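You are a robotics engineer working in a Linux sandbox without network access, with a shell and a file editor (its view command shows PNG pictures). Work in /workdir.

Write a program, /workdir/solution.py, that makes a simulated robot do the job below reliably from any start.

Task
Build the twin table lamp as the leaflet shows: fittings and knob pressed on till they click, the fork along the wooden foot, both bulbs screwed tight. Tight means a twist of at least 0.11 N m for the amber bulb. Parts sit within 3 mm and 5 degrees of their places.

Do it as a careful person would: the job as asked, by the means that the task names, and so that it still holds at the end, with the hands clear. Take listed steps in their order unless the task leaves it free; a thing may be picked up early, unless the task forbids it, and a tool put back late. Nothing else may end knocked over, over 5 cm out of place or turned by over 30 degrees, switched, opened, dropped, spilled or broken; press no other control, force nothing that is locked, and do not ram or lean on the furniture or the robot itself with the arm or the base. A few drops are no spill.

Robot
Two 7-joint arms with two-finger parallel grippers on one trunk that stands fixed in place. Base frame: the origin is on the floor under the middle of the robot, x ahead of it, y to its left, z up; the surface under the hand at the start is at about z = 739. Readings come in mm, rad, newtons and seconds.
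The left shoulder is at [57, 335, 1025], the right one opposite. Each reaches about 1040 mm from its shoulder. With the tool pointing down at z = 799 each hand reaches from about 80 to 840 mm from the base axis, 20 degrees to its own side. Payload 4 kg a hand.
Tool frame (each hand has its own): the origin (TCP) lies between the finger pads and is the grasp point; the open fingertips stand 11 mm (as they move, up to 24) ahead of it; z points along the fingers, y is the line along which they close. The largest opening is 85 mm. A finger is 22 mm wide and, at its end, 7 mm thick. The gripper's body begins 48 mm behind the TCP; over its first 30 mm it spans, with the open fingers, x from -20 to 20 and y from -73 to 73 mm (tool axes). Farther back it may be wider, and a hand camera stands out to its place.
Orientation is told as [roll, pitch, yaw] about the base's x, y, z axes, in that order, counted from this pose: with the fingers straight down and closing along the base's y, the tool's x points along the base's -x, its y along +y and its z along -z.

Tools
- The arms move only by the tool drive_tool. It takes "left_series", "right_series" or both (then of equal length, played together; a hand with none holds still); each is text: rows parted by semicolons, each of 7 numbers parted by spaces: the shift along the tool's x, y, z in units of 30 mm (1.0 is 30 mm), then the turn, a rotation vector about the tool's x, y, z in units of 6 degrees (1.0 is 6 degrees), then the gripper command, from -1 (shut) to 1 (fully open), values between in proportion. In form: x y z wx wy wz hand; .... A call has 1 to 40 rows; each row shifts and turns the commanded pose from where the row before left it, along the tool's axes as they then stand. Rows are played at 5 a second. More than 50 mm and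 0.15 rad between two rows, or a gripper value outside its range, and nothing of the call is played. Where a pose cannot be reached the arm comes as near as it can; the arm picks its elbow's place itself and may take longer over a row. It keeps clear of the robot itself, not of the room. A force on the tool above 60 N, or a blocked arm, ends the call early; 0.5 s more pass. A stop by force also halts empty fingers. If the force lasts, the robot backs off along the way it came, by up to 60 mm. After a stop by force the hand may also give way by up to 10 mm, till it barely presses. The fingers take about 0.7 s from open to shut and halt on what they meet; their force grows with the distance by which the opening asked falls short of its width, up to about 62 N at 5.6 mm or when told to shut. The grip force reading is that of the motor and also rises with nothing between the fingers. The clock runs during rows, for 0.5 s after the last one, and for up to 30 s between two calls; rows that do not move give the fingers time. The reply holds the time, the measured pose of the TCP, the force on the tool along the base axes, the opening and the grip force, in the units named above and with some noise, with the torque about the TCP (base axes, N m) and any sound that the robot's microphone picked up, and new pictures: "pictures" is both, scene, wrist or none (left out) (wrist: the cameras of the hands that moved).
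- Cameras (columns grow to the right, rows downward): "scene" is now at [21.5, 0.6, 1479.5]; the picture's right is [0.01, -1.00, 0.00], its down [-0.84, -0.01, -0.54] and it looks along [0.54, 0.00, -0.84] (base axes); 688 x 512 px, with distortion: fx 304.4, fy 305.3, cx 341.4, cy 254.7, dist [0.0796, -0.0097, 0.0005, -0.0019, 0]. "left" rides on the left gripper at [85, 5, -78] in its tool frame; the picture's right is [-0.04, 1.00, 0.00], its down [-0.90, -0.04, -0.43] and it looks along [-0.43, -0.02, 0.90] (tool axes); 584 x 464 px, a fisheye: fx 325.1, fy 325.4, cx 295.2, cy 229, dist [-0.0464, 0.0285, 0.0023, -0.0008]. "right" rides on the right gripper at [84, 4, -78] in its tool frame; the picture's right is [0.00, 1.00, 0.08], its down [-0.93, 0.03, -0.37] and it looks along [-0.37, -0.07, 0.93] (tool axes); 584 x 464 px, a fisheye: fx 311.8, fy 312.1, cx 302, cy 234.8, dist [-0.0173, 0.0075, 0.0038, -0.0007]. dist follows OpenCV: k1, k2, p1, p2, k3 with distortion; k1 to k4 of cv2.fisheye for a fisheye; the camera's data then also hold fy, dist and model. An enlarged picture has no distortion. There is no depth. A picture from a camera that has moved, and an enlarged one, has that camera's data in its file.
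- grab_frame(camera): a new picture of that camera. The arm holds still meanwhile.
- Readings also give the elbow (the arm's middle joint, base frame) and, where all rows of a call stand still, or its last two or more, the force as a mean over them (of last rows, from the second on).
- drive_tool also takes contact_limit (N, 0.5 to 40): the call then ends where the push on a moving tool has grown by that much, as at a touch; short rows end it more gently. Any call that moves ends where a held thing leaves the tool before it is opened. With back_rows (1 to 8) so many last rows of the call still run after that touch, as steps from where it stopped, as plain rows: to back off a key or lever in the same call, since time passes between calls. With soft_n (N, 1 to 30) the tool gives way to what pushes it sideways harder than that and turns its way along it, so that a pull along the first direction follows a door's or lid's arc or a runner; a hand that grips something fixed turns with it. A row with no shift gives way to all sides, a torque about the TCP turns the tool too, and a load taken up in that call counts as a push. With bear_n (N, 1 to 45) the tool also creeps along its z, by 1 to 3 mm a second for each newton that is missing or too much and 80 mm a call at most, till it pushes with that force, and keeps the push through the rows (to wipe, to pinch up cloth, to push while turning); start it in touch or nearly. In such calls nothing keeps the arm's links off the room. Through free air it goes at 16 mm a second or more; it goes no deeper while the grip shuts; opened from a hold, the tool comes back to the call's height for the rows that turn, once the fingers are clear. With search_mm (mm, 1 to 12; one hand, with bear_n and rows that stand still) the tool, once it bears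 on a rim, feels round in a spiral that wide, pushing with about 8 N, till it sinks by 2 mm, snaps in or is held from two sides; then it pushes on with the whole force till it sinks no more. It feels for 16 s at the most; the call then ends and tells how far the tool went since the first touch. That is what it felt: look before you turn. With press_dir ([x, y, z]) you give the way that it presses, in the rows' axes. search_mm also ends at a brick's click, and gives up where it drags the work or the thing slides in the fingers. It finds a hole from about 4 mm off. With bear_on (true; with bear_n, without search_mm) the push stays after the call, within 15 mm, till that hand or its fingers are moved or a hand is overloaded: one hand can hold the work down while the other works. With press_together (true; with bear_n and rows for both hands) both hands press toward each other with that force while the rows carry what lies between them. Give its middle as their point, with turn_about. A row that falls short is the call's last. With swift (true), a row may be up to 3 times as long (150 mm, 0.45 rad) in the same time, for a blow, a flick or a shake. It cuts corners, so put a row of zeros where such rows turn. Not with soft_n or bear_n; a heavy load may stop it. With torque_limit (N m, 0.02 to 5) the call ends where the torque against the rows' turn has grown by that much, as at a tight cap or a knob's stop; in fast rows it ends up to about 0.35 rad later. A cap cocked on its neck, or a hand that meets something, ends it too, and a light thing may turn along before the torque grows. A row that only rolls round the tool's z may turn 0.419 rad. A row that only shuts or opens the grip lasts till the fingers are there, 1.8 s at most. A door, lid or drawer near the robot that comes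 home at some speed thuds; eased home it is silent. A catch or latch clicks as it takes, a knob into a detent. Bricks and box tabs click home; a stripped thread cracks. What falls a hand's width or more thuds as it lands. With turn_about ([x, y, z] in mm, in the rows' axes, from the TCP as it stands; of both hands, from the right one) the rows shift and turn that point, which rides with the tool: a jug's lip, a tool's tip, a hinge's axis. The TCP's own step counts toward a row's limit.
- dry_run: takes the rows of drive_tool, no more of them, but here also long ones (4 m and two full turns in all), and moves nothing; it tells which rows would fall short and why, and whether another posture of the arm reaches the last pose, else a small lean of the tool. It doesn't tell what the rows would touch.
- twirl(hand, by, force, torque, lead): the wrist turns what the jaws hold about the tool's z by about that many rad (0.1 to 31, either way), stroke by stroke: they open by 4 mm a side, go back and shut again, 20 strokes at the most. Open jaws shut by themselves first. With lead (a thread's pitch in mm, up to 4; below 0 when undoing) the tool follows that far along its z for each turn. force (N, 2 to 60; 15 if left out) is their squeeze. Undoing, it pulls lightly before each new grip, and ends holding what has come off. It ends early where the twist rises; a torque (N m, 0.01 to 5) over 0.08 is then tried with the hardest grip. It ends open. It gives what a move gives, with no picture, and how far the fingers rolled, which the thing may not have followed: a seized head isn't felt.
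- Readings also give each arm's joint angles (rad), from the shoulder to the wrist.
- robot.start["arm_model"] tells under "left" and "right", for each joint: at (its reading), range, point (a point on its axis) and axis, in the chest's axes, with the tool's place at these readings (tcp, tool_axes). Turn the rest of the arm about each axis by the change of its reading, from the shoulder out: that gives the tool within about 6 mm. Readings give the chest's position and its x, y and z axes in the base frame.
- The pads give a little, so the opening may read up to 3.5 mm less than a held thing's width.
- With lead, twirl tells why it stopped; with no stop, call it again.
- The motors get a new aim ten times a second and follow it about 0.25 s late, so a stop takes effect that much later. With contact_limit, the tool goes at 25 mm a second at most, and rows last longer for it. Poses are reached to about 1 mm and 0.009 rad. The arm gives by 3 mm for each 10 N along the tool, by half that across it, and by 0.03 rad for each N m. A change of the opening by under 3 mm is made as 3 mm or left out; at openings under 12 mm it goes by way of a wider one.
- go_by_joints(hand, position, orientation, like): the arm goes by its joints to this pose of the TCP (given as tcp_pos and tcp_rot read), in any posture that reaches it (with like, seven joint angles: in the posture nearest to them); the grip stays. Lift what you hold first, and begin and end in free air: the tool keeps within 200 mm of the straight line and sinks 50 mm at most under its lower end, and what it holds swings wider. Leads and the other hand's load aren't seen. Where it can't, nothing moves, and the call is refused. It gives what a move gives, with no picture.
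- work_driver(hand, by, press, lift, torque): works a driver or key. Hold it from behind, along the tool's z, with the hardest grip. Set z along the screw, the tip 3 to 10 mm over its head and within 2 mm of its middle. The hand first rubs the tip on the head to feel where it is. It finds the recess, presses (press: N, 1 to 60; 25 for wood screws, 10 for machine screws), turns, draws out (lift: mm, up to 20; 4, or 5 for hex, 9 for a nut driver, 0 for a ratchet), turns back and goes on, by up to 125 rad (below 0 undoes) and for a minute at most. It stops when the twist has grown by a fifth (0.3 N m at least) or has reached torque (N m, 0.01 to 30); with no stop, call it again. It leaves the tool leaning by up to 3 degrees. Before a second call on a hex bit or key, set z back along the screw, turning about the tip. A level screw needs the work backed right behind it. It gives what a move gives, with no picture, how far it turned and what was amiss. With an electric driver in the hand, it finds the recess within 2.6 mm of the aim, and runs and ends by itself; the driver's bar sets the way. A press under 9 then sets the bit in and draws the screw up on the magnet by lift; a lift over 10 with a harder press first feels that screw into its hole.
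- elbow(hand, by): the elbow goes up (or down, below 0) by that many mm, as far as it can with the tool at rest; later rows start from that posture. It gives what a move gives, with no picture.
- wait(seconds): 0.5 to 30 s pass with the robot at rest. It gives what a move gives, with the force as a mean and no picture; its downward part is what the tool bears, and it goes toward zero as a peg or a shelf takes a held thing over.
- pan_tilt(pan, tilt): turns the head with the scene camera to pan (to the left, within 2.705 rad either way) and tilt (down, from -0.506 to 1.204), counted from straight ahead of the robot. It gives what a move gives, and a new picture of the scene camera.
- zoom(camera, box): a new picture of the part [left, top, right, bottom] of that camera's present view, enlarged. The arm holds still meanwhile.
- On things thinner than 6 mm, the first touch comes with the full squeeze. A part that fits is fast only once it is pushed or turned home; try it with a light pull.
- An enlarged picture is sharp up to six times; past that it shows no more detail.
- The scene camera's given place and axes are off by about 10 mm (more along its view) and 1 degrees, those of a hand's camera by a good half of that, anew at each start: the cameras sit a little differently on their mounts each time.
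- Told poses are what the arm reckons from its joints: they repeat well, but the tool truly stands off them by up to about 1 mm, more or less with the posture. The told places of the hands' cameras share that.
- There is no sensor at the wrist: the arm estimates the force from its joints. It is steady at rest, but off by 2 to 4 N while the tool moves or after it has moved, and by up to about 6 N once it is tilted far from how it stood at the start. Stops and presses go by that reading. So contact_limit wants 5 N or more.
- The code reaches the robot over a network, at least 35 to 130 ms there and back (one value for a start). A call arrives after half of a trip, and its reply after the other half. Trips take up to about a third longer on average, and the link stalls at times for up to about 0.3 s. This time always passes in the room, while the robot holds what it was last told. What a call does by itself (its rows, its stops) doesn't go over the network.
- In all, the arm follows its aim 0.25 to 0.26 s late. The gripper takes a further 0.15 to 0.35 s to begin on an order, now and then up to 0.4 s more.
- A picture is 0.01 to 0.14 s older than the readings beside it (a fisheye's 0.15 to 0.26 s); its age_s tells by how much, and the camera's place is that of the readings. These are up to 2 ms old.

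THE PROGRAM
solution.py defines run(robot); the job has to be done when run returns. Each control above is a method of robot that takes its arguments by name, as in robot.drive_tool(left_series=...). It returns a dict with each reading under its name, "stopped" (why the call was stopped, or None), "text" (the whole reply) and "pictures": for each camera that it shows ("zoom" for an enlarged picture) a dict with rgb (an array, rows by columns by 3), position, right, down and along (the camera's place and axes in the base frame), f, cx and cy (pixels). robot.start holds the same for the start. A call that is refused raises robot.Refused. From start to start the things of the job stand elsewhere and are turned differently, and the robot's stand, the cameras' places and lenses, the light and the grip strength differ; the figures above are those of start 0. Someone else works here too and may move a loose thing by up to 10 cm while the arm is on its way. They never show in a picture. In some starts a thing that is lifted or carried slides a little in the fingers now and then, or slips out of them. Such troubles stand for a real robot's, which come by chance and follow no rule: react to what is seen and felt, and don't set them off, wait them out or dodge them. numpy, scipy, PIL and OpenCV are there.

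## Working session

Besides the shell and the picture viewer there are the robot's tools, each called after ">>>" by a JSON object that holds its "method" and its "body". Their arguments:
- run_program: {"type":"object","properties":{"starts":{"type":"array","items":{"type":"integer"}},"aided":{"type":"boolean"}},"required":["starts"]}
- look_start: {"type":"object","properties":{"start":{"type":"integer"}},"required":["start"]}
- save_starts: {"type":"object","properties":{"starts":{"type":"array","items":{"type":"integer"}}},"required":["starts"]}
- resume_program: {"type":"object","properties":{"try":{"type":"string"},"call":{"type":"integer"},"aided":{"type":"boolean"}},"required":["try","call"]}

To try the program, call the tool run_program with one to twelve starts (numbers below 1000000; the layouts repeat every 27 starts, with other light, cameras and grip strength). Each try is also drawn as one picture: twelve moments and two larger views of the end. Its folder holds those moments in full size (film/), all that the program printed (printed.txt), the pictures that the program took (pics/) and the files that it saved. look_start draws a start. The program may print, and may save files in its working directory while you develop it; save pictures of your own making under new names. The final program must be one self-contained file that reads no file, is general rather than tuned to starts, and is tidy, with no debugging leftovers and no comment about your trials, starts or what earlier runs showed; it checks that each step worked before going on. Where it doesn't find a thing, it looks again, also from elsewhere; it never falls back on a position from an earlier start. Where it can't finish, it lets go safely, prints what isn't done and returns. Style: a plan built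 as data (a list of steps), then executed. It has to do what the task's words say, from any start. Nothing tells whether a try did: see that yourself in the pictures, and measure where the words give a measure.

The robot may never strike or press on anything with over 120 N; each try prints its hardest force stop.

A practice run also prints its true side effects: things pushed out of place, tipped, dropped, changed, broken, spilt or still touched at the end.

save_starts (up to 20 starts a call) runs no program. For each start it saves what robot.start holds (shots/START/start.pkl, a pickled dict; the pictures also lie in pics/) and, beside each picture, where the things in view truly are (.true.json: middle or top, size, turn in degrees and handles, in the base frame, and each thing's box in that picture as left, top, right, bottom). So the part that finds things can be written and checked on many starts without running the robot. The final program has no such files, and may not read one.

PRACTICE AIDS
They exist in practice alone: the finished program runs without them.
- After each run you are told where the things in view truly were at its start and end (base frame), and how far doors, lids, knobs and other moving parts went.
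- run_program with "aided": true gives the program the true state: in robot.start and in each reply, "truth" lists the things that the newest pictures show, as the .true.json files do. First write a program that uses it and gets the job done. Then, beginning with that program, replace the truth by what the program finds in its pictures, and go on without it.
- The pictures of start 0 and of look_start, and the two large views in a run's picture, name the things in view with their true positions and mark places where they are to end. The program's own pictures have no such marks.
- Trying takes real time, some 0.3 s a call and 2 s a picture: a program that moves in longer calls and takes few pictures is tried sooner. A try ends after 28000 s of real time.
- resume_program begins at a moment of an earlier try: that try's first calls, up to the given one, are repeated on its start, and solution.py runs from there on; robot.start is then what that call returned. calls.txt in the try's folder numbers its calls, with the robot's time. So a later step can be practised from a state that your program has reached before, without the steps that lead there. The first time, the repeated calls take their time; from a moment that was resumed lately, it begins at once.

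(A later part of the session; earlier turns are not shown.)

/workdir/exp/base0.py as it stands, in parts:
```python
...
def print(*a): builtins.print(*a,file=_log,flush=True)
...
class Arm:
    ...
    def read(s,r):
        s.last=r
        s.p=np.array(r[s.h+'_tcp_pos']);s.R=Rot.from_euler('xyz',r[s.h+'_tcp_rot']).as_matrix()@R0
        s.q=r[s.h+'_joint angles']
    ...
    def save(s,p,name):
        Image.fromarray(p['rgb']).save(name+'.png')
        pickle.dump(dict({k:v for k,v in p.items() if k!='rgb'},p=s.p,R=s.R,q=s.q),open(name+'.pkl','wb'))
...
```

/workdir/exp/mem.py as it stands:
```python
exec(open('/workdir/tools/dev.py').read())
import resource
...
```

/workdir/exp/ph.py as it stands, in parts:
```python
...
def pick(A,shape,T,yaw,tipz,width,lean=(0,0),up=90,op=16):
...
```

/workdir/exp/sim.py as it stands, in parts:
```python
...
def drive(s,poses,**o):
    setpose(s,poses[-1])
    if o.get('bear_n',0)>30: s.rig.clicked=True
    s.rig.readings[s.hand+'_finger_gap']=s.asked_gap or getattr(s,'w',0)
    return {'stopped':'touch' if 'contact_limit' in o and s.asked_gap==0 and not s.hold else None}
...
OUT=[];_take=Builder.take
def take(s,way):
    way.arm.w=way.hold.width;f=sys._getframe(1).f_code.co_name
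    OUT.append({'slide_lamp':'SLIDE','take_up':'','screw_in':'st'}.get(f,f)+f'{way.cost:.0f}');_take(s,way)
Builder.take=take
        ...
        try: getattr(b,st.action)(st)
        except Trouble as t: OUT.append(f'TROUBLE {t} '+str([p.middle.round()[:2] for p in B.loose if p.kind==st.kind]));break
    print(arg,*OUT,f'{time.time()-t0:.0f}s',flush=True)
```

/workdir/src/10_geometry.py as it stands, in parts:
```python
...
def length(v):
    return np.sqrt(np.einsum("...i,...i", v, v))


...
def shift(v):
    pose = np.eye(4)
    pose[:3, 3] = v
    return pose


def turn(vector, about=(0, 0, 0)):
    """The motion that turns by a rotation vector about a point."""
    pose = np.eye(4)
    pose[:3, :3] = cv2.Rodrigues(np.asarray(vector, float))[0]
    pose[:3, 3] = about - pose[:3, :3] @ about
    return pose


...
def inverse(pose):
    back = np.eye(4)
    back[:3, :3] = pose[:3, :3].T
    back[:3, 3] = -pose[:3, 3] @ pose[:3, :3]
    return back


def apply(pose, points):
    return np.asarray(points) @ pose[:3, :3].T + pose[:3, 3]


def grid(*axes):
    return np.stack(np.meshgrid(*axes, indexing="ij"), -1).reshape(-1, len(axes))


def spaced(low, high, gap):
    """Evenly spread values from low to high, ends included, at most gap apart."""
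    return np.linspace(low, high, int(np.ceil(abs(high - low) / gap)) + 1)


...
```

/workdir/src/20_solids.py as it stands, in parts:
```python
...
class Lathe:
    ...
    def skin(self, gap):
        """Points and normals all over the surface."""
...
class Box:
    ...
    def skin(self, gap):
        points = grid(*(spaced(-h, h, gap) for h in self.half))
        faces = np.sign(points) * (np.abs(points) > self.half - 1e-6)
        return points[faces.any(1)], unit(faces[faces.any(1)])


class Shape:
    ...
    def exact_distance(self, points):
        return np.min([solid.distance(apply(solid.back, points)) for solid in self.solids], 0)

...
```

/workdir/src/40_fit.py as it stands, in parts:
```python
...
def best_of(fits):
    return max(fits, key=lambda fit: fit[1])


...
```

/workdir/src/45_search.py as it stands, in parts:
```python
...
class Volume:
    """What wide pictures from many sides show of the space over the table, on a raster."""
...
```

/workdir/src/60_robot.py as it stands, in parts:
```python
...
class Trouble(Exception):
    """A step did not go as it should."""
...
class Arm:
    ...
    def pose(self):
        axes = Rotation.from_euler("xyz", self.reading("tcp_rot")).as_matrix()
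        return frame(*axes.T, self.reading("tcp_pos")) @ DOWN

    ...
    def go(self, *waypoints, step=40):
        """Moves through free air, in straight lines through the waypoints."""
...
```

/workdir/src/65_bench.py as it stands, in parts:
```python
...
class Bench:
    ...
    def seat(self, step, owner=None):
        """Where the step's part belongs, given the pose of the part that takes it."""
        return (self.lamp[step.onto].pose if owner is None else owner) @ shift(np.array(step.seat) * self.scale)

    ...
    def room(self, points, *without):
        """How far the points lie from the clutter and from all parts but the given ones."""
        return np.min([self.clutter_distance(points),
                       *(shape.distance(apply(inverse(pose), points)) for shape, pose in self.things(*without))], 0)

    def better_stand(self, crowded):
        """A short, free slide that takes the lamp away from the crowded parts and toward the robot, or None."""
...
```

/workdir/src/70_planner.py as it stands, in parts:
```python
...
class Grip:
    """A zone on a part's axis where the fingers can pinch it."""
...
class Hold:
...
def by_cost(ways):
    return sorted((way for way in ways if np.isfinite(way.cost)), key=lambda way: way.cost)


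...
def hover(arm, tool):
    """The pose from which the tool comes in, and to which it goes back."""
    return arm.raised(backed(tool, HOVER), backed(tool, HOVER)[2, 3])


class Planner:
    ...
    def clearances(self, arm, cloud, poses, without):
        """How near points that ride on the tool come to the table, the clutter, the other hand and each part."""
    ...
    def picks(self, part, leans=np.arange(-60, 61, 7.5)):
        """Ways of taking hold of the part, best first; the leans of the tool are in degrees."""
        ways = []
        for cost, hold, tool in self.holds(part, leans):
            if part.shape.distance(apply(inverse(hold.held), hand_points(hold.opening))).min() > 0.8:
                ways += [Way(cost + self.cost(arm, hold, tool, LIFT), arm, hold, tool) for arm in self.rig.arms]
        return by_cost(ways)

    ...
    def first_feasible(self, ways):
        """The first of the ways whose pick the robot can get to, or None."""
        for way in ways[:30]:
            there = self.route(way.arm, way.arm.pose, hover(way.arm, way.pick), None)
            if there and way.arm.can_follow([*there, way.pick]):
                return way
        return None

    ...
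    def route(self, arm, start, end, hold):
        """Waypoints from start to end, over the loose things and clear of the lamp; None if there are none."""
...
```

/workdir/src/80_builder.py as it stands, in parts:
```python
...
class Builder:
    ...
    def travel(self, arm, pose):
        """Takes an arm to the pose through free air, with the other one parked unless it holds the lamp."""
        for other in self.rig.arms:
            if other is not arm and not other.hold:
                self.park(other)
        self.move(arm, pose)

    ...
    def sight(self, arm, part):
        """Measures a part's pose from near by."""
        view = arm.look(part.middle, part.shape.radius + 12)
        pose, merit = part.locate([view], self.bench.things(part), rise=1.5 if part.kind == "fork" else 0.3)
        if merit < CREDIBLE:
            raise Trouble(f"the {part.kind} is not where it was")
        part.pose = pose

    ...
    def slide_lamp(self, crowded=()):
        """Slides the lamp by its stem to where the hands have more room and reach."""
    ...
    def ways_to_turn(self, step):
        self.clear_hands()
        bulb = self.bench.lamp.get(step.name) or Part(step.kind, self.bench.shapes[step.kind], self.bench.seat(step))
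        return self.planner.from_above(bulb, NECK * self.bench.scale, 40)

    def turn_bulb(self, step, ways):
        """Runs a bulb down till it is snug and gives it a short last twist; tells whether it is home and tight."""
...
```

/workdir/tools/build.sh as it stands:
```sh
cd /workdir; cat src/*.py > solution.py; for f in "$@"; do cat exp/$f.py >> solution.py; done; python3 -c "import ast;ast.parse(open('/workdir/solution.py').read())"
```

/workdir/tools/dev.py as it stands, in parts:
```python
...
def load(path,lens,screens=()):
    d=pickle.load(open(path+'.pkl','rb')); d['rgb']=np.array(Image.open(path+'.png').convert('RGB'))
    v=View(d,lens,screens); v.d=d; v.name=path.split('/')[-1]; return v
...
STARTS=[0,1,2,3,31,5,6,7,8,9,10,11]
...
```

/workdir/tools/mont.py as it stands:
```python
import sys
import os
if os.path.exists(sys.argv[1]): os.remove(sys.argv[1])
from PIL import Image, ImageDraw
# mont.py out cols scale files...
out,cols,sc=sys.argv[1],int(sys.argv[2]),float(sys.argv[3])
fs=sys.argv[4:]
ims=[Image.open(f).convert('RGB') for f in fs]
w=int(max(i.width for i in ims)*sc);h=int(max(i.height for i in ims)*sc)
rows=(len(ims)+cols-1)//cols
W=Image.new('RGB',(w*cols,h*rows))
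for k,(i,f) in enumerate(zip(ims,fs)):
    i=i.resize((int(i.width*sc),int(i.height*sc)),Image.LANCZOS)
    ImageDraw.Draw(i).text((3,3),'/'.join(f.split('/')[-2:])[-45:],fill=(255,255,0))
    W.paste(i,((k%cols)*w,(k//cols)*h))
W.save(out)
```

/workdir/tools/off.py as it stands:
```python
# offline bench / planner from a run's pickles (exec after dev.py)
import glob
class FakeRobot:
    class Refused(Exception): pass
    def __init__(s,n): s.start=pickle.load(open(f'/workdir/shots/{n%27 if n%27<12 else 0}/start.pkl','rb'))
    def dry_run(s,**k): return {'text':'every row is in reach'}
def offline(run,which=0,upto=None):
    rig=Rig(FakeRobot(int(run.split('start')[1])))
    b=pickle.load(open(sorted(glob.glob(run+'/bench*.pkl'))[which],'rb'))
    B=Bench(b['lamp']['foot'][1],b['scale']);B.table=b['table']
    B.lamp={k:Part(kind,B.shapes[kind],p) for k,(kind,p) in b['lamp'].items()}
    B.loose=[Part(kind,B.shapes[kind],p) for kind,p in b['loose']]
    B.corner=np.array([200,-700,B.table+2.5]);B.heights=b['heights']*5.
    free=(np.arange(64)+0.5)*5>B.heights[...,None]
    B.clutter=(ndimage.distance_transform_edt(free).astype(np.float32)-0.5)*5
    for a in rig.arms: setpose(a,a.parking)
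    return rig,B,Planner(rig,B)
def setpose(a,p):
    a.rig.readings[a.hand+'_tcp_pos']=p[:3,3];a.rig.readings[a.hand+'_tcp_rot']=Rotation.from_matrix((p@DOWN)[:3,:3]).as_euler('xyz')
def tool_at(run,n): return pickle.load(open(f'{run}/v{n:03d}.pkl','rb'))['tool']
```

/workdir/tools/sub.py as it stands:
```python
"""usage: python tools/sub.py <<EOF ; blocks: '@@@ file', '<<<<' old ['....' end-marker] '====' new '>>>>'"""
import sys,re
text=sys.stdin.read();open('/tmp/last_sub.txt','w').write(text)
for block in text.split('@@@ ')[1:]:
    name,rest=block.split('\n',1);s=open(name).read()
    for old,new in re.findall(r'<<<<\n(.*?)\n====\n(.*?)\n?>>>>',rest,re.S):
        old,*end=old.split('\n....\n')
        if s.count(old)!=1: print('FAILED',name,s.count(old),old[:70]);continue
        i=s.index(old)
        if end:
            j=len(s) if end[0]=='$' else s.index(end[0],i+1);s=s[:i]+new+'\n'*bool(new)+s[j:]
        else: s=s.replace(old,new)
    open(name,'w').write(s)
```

```bash
cd /workdir && python tools/sub.py <<'EOF'
@@@ src/20_solids.py
<<<<
        return self.exact_distance(grid(*axes)).reshape([len(axis) for axis in axes]), points.min(0) - 15, cell
====
        slabs = [self.exact_distance(grid(some, *axes[1:])) for some in np.array_split(axes[0], 12)]
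        return np.float32(np.concatenate(slabs)).reshape([len(axis) for axis in axes]), points.min(0) - 15, cell
>>>>
@@@ src/65_bench.py
<<<<
        free = (np.arange(64) + 0.5) * Volume.CELL > np.minimum(heights, 285)[..., None]
        self.clutter = (ndimage.distance_transform_edt(free).astype(np.float32) - 0.5) * Volume.CELL
====
        levels = np.arange(64, dtype=np.float32)[:, None, None]
        free = np.uint8((levels + 0.5) * Volume.CELL > np.minimum(heights, 285))
        flat = np.minimum([cv2.distanceTransform(layer, cv2.DIST_L2, 0) for layer in free], 1000) ** 2
        squares = np.dstack([(flat + (levels - level) ** 2).min(0) for level in levels])
        self.clutter = (np.sqrt(squares) - 0.5) * Volume.CELL
>>>>
@@@ src/60_robot.py
<<<<
        """Pushes straight down."""
        self.drive([self.pose] * 6, bear_n=force, press_dir=(-self.pose[2, :3]).tolist(), **options)
====
        """Pushes straight down; past 45 N the arm's own springiness adds the rest."""
        self.drive([self.pose] * 6, bear_n=min(force, 45), press_dir=(-self.pose[2, :3]).tolist(), **options)
        if force > 45 and not self.rig.clicked:
            self.drive([shift(-Z * depth) @ self.pose for depth in spaced(0, 0.35 * (force - 45), 0.7)])
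>>>>
@@@ src/80_builder.py
<<<<
        if self.turn_bulb(step, self.ways_to_turn(step)):
            return
        ways = self.ways_to_turn(step)
        holds = self.planner.picks(self.bench.lamp[step.onto], (-90, 90))
        steadying = self.planner.first_feasible([hold for hold in holds if {way.arm for way in ways} - {hold.arm}])
        if not steadying:
            raise Trouble(f"no hand can steady the {step.onto}")
        self.take(steadying)
        if not self.turn_bulb(step, [way for way in ways if way.arm is not steadying.arm]):
            raise Trouble(f"the {step.name} does not get tight")
====
        if not (self.turn_bulb(step, self.ways_to_turn(step)) or self.turn_bulb(step, self.steady_holder(step))):
            raise Trouble(f"the {step.name} does not get tight")

    def steady_holder(self, step):
        """Pinches the holder from the side, camera down; returns the ways in which the other hand can turn."""
        for _ in range(3):
            turns = self.ways_to_turn(step)
            pinches = self.planner.picks(self.bench.lamp[step.onto], (-70, 70))
            pinch = self.planner.first_feasible(
                [way for way in pinches if way.pick[2, 0] < 0 and any(other.arm is not way.arm for other in turns)])
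            if pinch:
                self.take(pinch)
                return [way for way in turns if way.arm is not pinch.arm]
            self.slide_lamp()
        raise Trouble(f"no hand can steady the {step.onto}")
>>>>
EOF
sed -i "s/'screw_in':'st'/'steady_holder':'st'/" exp/sim.py
(OMP_NUM_THREADS=1 python exp/sim.py 2:0 3:0 6:0 0:0 1:0 31:0 > /tmp/a.txt 2>&1 &  OMP_NUM_THREADS=1 python exp/sim.py 8:0 9:0 5:0 7:0 10:0 11:0 > /tmp/b.txt 2>&1; wait); cat /tmp/a.txt /tmp/b.txt
```

```text
2:0 [598, 6, -87] |kn 1 |st 0 |fo 5 |ca 1 |ho 0 |ho 0 |bu 2 4 st11 |bu TROUBLE the lamp stands badly and cannot be moved [array([680.,  63.])] 40s
3:0 [586, 85, -80] |kn 1 |st 0 |fo 4 |ca 1 |ho 1 |ho 0 |bu 4 st9 |bu 3 5 st11 |sh 1 |sh 1 |fo 47s
6:0 [599, 17, -91] |kn 2 |st 0 |fo 5 |ca 1 |ho 0 |ho 2 |bu 4 st10 |bu 13 st11 |sh 2 |sh 1 TROUBLE the left arm has no clear way [array([661., 168.])] 44s
0:0 [355, 72, 49] |kn 2 |st 0 |fo 4 |ca 1 |ho 1 |ho 2 |bu 4 st9 |bu 12 st9 |sh 0 |sh 0 |fo 33s
1:0 [523, -19, 10] |kn 1 |st 0 |fo 4 |ca 3 |ho 0 |ho 0 |bu 4 st9 |bu 10 st9 |sh 1 |sh 2 |fo 34s
31:0 [489, -75, -179] |kn 1 |st 0 |fo 4 |ca 1 |ho 0 |ho 2 |bu 4 st10 |bu 6 st10 |sh 0 |sh 2 |fo 36s
8:0 [577, 51, -90] |kn 1 |st 0 |fo 4 |ca 3 |ho 0 |ho 2 |bu 4 5 st10 |bu 10 st11 |sh 1 |sh 0 |fo 57s
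9:0 [565, 56, -175] |kn 2 |st 0 |fo 6 |ca 1 |ho 0 |ho 1 |bu 7 st10 |bu TROUBLE the lamp stands badly and cannot be moved [array([ 705., -233.])] 32s
5:0 [531, 33, 84] |kn 1 |st 0 |fo 4 |ca 1 |ho 1 |ho 2 |bu 5 st9 |bu 10 st9 |sh 0 |sh 1 |fo 39s
7:0 [425, 59, -87] |kn 1 |st 0 |fo 3 |ca 1 |ho 0 |ho 1 |bu 4 st10 |bu 5 st10 |sh 0 |sh 0 |fo 41s
10:0 [552, 29, -36] |kn 2 |st 0 |fo 4 |ca 1 |ho 1 |ho 2 |bu 4 st9 |bu 8 st9 |sh 1 |sh 0 |fo 46s
11:0 [420, -76, 145] |kn 1 |st 0 |fo 3 |ca 1 |ho 0 |ho 0 |bu 4 st9 |bu 4 st9 |sh 0 |sh 0 |fo 44s
```

```bash
cd /workdir && cat > exp/s3.py <<'EOF'
src=open('/workdir/exp/sim.py').read()
src=src.replace("        except Trouble as t: OUT","        except Trouble as t:\n            import traceback;tb=traceback.extract_tb(t.__traceback__);print([f.name for f in tb]);OUT")
exec(src)
print([ (a.hand,a.position,bool(a.hold)) for a in rig.arms])
for a in rig.arms: setpose(a,a.parking)
bulbs=[p for p in B.loose if p.kind==st.kind]
print('slide',B.better_stand(bulbs),B.better_stand([]))
pk=P.picks(B.lamp['stem'],np.arange(-75,76,7.5));print('stem picks',len(pk),[round(w.cost,1) for w in pk[:5]],P.first_feasible(pk) is not None)
if st.kind=='bulb':
    print('turn',[(w.arm.hand,round(w.cost,1)) for w in b.ways_to_turn(st)[:3]],B.seat(st)[:3,3])
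    print('picks',[(len(P.picks(p)),p.pose[:3,2]) for p in bulbs])
im=np.zeros((700,900,3),np.uint8)+255
h=cv2.resize(B.heights,None,fx=5,fy=5,interpolation=cv2.INTER_NEAREST)[:700,250:1150]
im[...,1]=im[...,0]=255-np.clip(h*3,0,255)
for p in B.loose+list(B.lamp.values()):
    for q in apply(p.pose,p.shape.skin(3)[0]): cv2.circle(im,(int(q[1]+450),int(q[0]-200)),1,(255,0,0) if p in B.loose else (0,120,0),-1)
Image.fromarray(im[::-1,::-1]).save(f'/tmp/map{k}.png')
EOF
(OMP_NUM_THREADS=1 python exp/s3.py 2:0 > /tmp/a.txt 2>&1 &  OMP_NUM_THREADS=1 python exp/s3.py 9:0 > /tmp/b.txt 2>&1; wait); cat /tmp/a.txt /tmp/b.txt;  OMP_NUM_THREADS=1 python exp/s3.py 6:0; python tools/mont.py /tmp/m.png 3 0.55 /tmp/map2.png /tmp/map9.png /tmp/map6.png
```

```text
['<module>', 'screw_in', 'fetch', 'slide_lamp']
2:0 [598, 6, -87] |kn 1 |st 0 |fo 5 |ca 1 |ho 0 |ho 0 |bu 2 4 st11 |bu TROUBLE the lamp stands badly and cannot be moved [array([680.,  63.])] 39s
[('left', array([ 470.,  560., 1020.]), False), ('right', array([ 470., -560., 1020.]), False)]
slide [-45.   0.   0.] [-45.   0.   0.]
stem picks 0 [] False
turn [('left', np.float64(0.2)), ('left', np.float64(0.2)), ('left', np.float64(0.2))] [606.1   65.48 906.29]
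picks [(0, array([-0.06, -0.94,  0.33]))]
['<module>', 'screw_in', 'fetch', 'slide_lamp']
9:0 [565, 56, -175] |kn 2 |st 0 |fo 6 |ca 1 |ho 0 |ho 1 |bu 7 st10 |bu TROUBLE the lamp stands badly and cannot be moved [array([ 705., -233.])] 31s
[('left', array([ 470.,  560., 1020.]), False), ('right', array([ 470., -560., 1020.]), False)]
slide [-22.5   38.97   0.  ] [-38.97 -22.5    0.  ]
stem picks 0 [] False
turn [('left', np.float64(1.1)), ('left', np.float64(1.1)), ('left', np.float64(1.1))] [624.26  50.06 913.6 ]
picks [(0, array([ 0.79, -0.51,  0.33]))]
['<module>', 'set_on', 'enter', 'line_up', 'travel', 'move']
6:0 [599, 17, -91] |kn 2 |st 0 |fo 5 |ca 1 |ho 0 |ho 2 |bu 4 st10 |bu 13 st11 |sh 2 |sh 1 TROUBLE the left arm has no clear way [array([661., 168.])] 44s
[('left', array([660.09, 169.25, 839.35]), True), ('right', array([ 470., -560., 1020.]), False)]
slide [-31.82 -31.82   0.  ] [-45.   0.   0.]
stem picks 0 [] False
```

View /tmp/m.png

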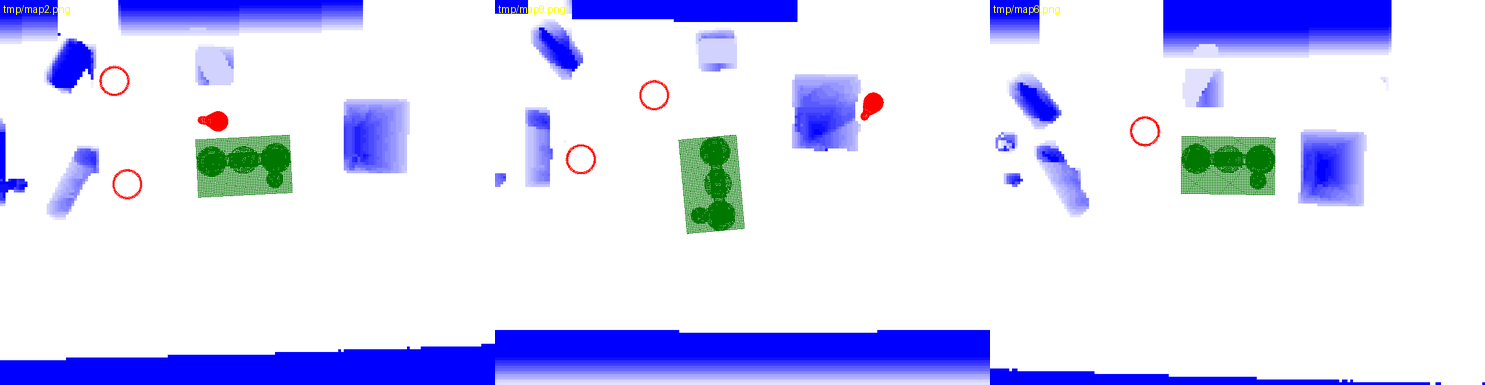

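```bash
cd /workdir && python - <<'EOF'
import json,glob
from PIL import Image
ims=[]
for k in (2,9,6):
    f=glob.glob(f'shots/{k}/pics/*scene*.true.json')[0]
    d=json.load(open(f)); d=d if isinstance(d,list) else d.get('things',d)
    if k==9:
        for t in d: print({a:t[a] for a in t if a not in('box','handles')})
    ims.append(Image.open(f.replace('.true.json','.png')).crop((150,130,530,340)).resize((760,420),Image.LANCZOS))
W=Image.new('RGB',(1520,840))
for i,m in enumerate(ims): W.paste(m,(i%2*760,i//2*420))
W.save('/tmp/m.png')
EOF
```

```text
{'name': 'wooden lamp foot', 'centre': [565.0, 57.0, 767.0], 'size': [171.0, 104.0, 54.0], 'yaw': -175.0, 'tilt': 0, 'foot_top_z': [740.0, 794.0]}
{'name': 'drilled pipe shade', 'centre': [611.0, 296.0, 773.0], 'size': [53.0, 53.0, 66.0], 'yaw': -39.0, 'tilt': 0, 'foot_top_z': [740.0, 807.0]}
{'name': 'drilled pipe shade', 'centre': [728.0, 161.0, 773.0], 'size': [53.0, 53.0, 66.0], 'yaw': 149.0, 'tilt': 0, 'foot_top_z': [740.0, 807.0]}
{'name': 'black dimmer knob', 'centre': [698.0, 15.0, 749.0], 'size': [27.0, 27.0, 18.0], 'yaw': -74.0, 'tilt': 0, 'foot_top_z': [740.0, 758.0]}
{'name': 'white stem pipe', 'centre': [650.0, 144.0, 778.0], 'size': [19.0, 19.0, 76.0], 'yaw': -95.0, 'tilt': 0, 'foot_top_z': [740.0, 816.0]}
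{'name': 'grey pipe fork', 'centre': [805.0, 44.0, 791.0], 'size': [144.0, 26.0, 65.0], 'yaw': -86.0, 'tilt': 0, 'foot_top_z': [759.0, 824.0]}
{'name': 'red end cap', 'centre': [701.0, 267.0, 750.0], 'size': [26.0, 26.0, 19.0], 'yaw': 171.0, 'tilt': 0, 'foot_top_z': [740.0, 760.0]}
{'name': 'black lamp holder', 'centre': [525.0, -89.0, 763.0], 'size': [53.0, 53.0, 46.0], 'yaw': 170.0, 'tilt': 0, 'foot_top_z': [740.0, 786.0]}
{'name': 'amber bulb', 'centre': [685.0, -67.0, 754.0], 'size': [34.0, 34.0, 55.0], 'yaw': -82.0, 'tilt': 71, 'foot_top_z': [729.0, 779.0]}
{'name': 'black lamp holder', 'centre': [592.0, -179.0, 763.0], 'size': [53.0, 53.0, 46.0], 'yaw': -132.0, 'tilt': 0, 'foot_top_z': [740.0, 786.0]}
{'name': 'amber bulb', 'centre': [705.0, -233.0, 754.0], 'size': [34.0, 34.0, 55.0], 'yaw': 180.0, 'tilt': 71, 'foot_top_z': [726.0, 782.0]}
{'name': 'blue gland nut', 'centre': [580.0, 371.0, 764.0], 'size': [23.0, 23.0, 17.0], 'yaw': -90.0, 'tilt': 0, 'foot_top_z': [755.0, 772.0]}
{'name': 'white cable gland', 'centre': [630.0, 370.0, 760.0], 'size': [20.0, 20.0, 25.0], 'yaw': -90.0, 'tilt': 0, 'foot_top_z': [748.0, 772.0]}
{'name': 'drilled parts block', 'centre': [630.0, 370.0, 751.0], 'size': [38.0, 142.0, 23.0], 'yaw': -90.0, 'tilt': 0, 'foot_top_z': [740.0, 763.0]}
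{'name': 'cream lamp holder', 'centre': [573.0, 443.0, 759.0], 'size': [27.0, 27.0, 38.0], 'yaw': -108.0, 'tilt': 0, 'foot_top_z': [740.0, 778.0]}
{'name': 'opal bulb', 'centre': [682.0, 370.0, 771.0], 'size': [34.0, 34.0, 55.0], 'yaw': -90.0, 'tilt': 0, 'foot_top_z': [744.0, 799.0]}
```

View /tmp/m.png

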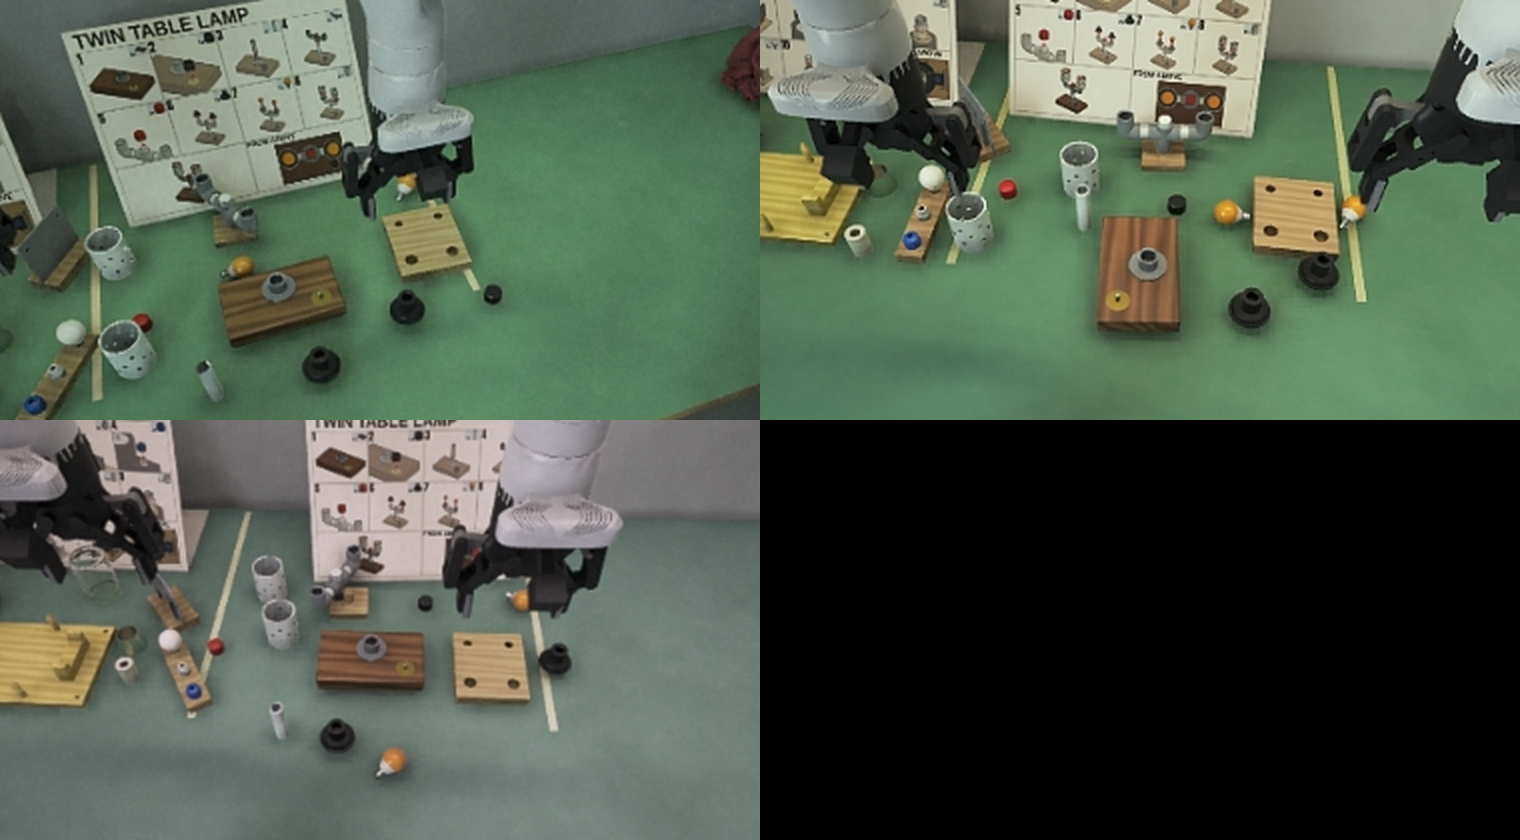

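```bash
cd /workdir && python tools/sub.py <<'EOF'
@@@ src/70_planner.py
<<<<
    across: bool = False  # the fingers must close along the part's y
    cost: float = 0.0
====
    across: bool = False  # the fingers must close along the part's y
    spare: float = 12.0   # how much wider than the part the fingers open
    cost: float = 0.0
>>>>
<<<<
    "bulb": [Grip(36, 40, (40, 40), skew=0.5)],
====
    "bulb": [Grip(36, 40, (40, 40), skew=0.5), Grip(36, 40, (40, 40), skew=0.72, spare=8, cost=6)],
>>>>
<<<<
    width: float

    @property
    def opening(self):
        return round(self.width + 12)
====
    width: float
    spare: float = 12.0

    @property
    def opening(self):
        return round(self.width + self.spare)
>>>>
<<<<
                Hold(part, inverse(tool) @ pose, grip.width * scale), tool
====
                Hold(part, inverse(tool) @ pose, grip.width * scale, grip.spare), tool
>>>>
<<<<
        needed = np.minimum(self.clearances(arm, cloud, [start, end], load), 23) - 3
        for floor in self.bench.table + np.arange(115, 330, 35):
====
        at_ends = self.clearances(arm, cloud, [start, end], load)
        for margin, floor in itertools.product((20, 6), self.bench.table + np.arange(115, 330, 35)):
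            needed = np.minimum(at_ends - 3, margin)
>>>>
<<<<
        return best_of(options)[0]
====
        ranked = (pose for pose, _ in sorted(options, key=lambda option: -option[1]))
        return next((pose for pose in ranked if self.route(arm, arm.pose, pose, hold)), above)
>>>>
<<<<
        options = [(above, -np.inf)]
====
        options = []
>>>>
@@@ src/80_builder.py
<<<<
        """Slides the lamp by its stem to where the hands have more room and reach."""
====
        """Slides the lamp by its middle to where the hands have more room and reach."""
>>>>
<<<<
        slide, stem = self.bench.better_stand(crowded), self.bench.lamp.get("stem")
        way = stem and self.planner.first_feasible(self.planner.picks(stem, np.arange(-75, 76, 7.5)))
====
        slide = self.bench.better_stand(crowded)
        handles = [part for part in self.bench.lamp.values() if part.kind in ("stem", "fork", "cap")]
        way = self.planner.first_feasible(by_cost(sum(map(self.planner.picks, handles), [])))
>>>>
EOF
(OMP_NUM_THREADS=1 python exp/s3.py 2:0 > /tmp/a.txt 2>&1 &  OMP_NUM_THREADS=1 python exp/s3.py 9:0 > /tmp/b.txt 2>&1; wait); cat /tmp/a.txt /tmp/b.txt;  OMP_NUM_THREADS=1 python exp/sim.py 6:0
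cat > exp/s4.py <<'EOF'
exec(open('/workdir/tools/dev.py').read());exec(open('/workdir/tools/off.py').read())
for k in STARTS:
    rig,B,P=offline(f'runs/013_start{k}')
    print(k,' '.join(f"{p.kind}:{B.room(apply(p.pose,p.shape.skin(3)[0]),p).min():.0f}" for p in B.loose if p.kind!='fork'))
EOF
OMP_NUM_THREADS=1 python exp/s4.py
```

```text
2:0 [598, 6, -87] |kn 1 |st 0 |fo 5 |ca 1 |ho 0 |ho 0 |bu 20 5 st11 |bu 2 4 st12 |sh 2 |sh 2 |fo 60s
[('left', array([ 595.24,   38.97, 1041.87]), False), ('right', array([ 470., -560., 1020.]), False)]
slide [-45.   0.   0.] [-45.   0.   0.]
stem picks 0 [] False
9:0 [565, 56, -175] |kn 2 |st 0 |fo 6 |ca 1 |ho 0 |ho 1 |bu 7 st10 |bu 28 st10 |sh 0 |sh 1 |fo 41s
[('left', array([ 553.35,   46.73, 1049.21]), False), ('right', array([ 470., -560., 1020.]), False)]
slide [-38.97 -22.5    0.  ] [-38.97 -22.5    0.  ]
stem picks 0 [] False
6:0 [599, 17, -91] |kn 2 |st 0 |fo 5 |ca 1 |ho 0 |ho 2 |bu 4 st10 |bu 13 st11 |sh 2 |sh 1 |fo 54s
0 shade:49 shade:32 holder:6 holder:26 bulb:19 bulb:38 stem:38 cap:35 knob:17
1 shade:17 shade:21 holder:19 holder:18 bulb:33 bulb:48 stem:17 cap:27 knob:24
2 shade:9 shade:17 holder:37 holder:32 bulb:15 bulb:40 stem:45 cap:17 knob:51
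3 shade:16 shade:15 holder:54 holder:54 bulb:33 bulb:37 stem:47 cap:50 knob:25
31 shade:8 shade:56 holder:99 holder:7 bulb:27 bulb:35 stem:54 cap:25 knob:44
5 shade:27 shade:27 holder:68 holder:26 bulb:31 bulb:53 stem:27 cap:32 knob:32
6 shade:24 shade:43 holder:36 holder:21 bulb:36 bulb:10 stem:37 cap:26 knob:44
7 shade:38 shade:68 holder:35 holder:30 bulb:43 bulb:44 stem:25 cap:40 knob:50
8 shade:33 shade:25 holder:42 holder:32 bulb:25 bulb:30 stem:28 cap:14 knob:42
9 shade:33 shade:11 holder:44 holder:7 bulb:5 bulb:8 stem:16 cap:43 knob:22
10 shade:16 shade:66 holder:36 holder:31 bulb:31 bulb:35 stem:40 cap:40 knob:31
11 shade:50 shade:50 holder:42 holder:24 bulb:12 bulb:27 stem:41 cap:21 knob:12
```

```bash
cd /workdir && python tools/sub.py <<'EOF'
@@@ src/70_planner.py
<<<<
        self.rig, self.bench = rig, bench
====
        self.rig, self.bench = rig, bench
        self.missed = []  # tool poses at which taking hold went wrong
>>>>
<<<<
        return strain + sum((max(0, 15 - gap) / 10) ** 2 + 2 * max(0, 4 - gap) for gap in gaps)
====
        misses = sum(length((tool - pose)[:3, 3]) < 20 and abs(tool - pose)[:3, :3].max() < 0.3 for pose in self.missed)
        return strain + 5 * misses + sum((max(0, 15 - gap) / 10) ** 2 + 2 * max(0, 4 - gap) for gap in gaps)
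>>>>
@@@ src/80_builder.py
<<<<
        self.travel(arm, hover(arm, way.pick))
        self.sight(arm, part)
        arm.go(backed
====
        self.planner.missed.append(way.pick)
        self.travel(arm, hover(arm, way.pick))
        self.sight(arm, part)
        arm.go(backed
>>>>
<<<<
        arm.hold = hold

====
        arm.hold = hold
        self.planner.missed.pop()

>>>>
EOF
cat exp/mem.py; OMP_NUM_THREADS=1 python exp/mem.py 2>&1 | tail -20; free -m
```

```text
exec(open('/workdir/tools/dev.py').read())
import resource
rss('start')
V,L,T=survey_data(int(sys.argv[1]));rss(len(V))
shape=SHAPES['foot'].scaled(.97)
learn_table_colour(V,739.);rough,m=rough_foot(shape,Volume(V,739.));rss('rough')
f=calibrate(shape,rough,V);rss('cal')
B=Bench(f[0],.97*f[1]);vol=Volume(V,B.table);B.find_lamp(vol);rss('lamp');B.find_loose(vol);rss('loose');B.map_clutter(vol);rss('clutter')
print(len(B.loose))
start 99 99 0
Traceback (most recent call last):
  File "/workdir/exp/mem.py", line 5, in <module>
    V,L,T=survey_data(int(sys.argv[1]));rss(len(V))
                          ~~~~~~~~^^^
IndexError: list index out of range
               total        used        free      shared  buff/cache   available
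Mem:            3984         358        3487          13         364        3625
Swap:              0           0           0
```

```bash
cd /workdir && OMP_NUM_THREADS=1 python exp/mem.py 9 2>&1 | tail -20
```

```text
start 99 99 0
26 129 129 1
rough 332 249 4
cal 332 309 9
lamp 332 309 10
loose 413 389 36
clutter 413 401 37
10
```

```bash
cd /workdir && sh tools/build.sh dbg
```

```text
(no output)
```

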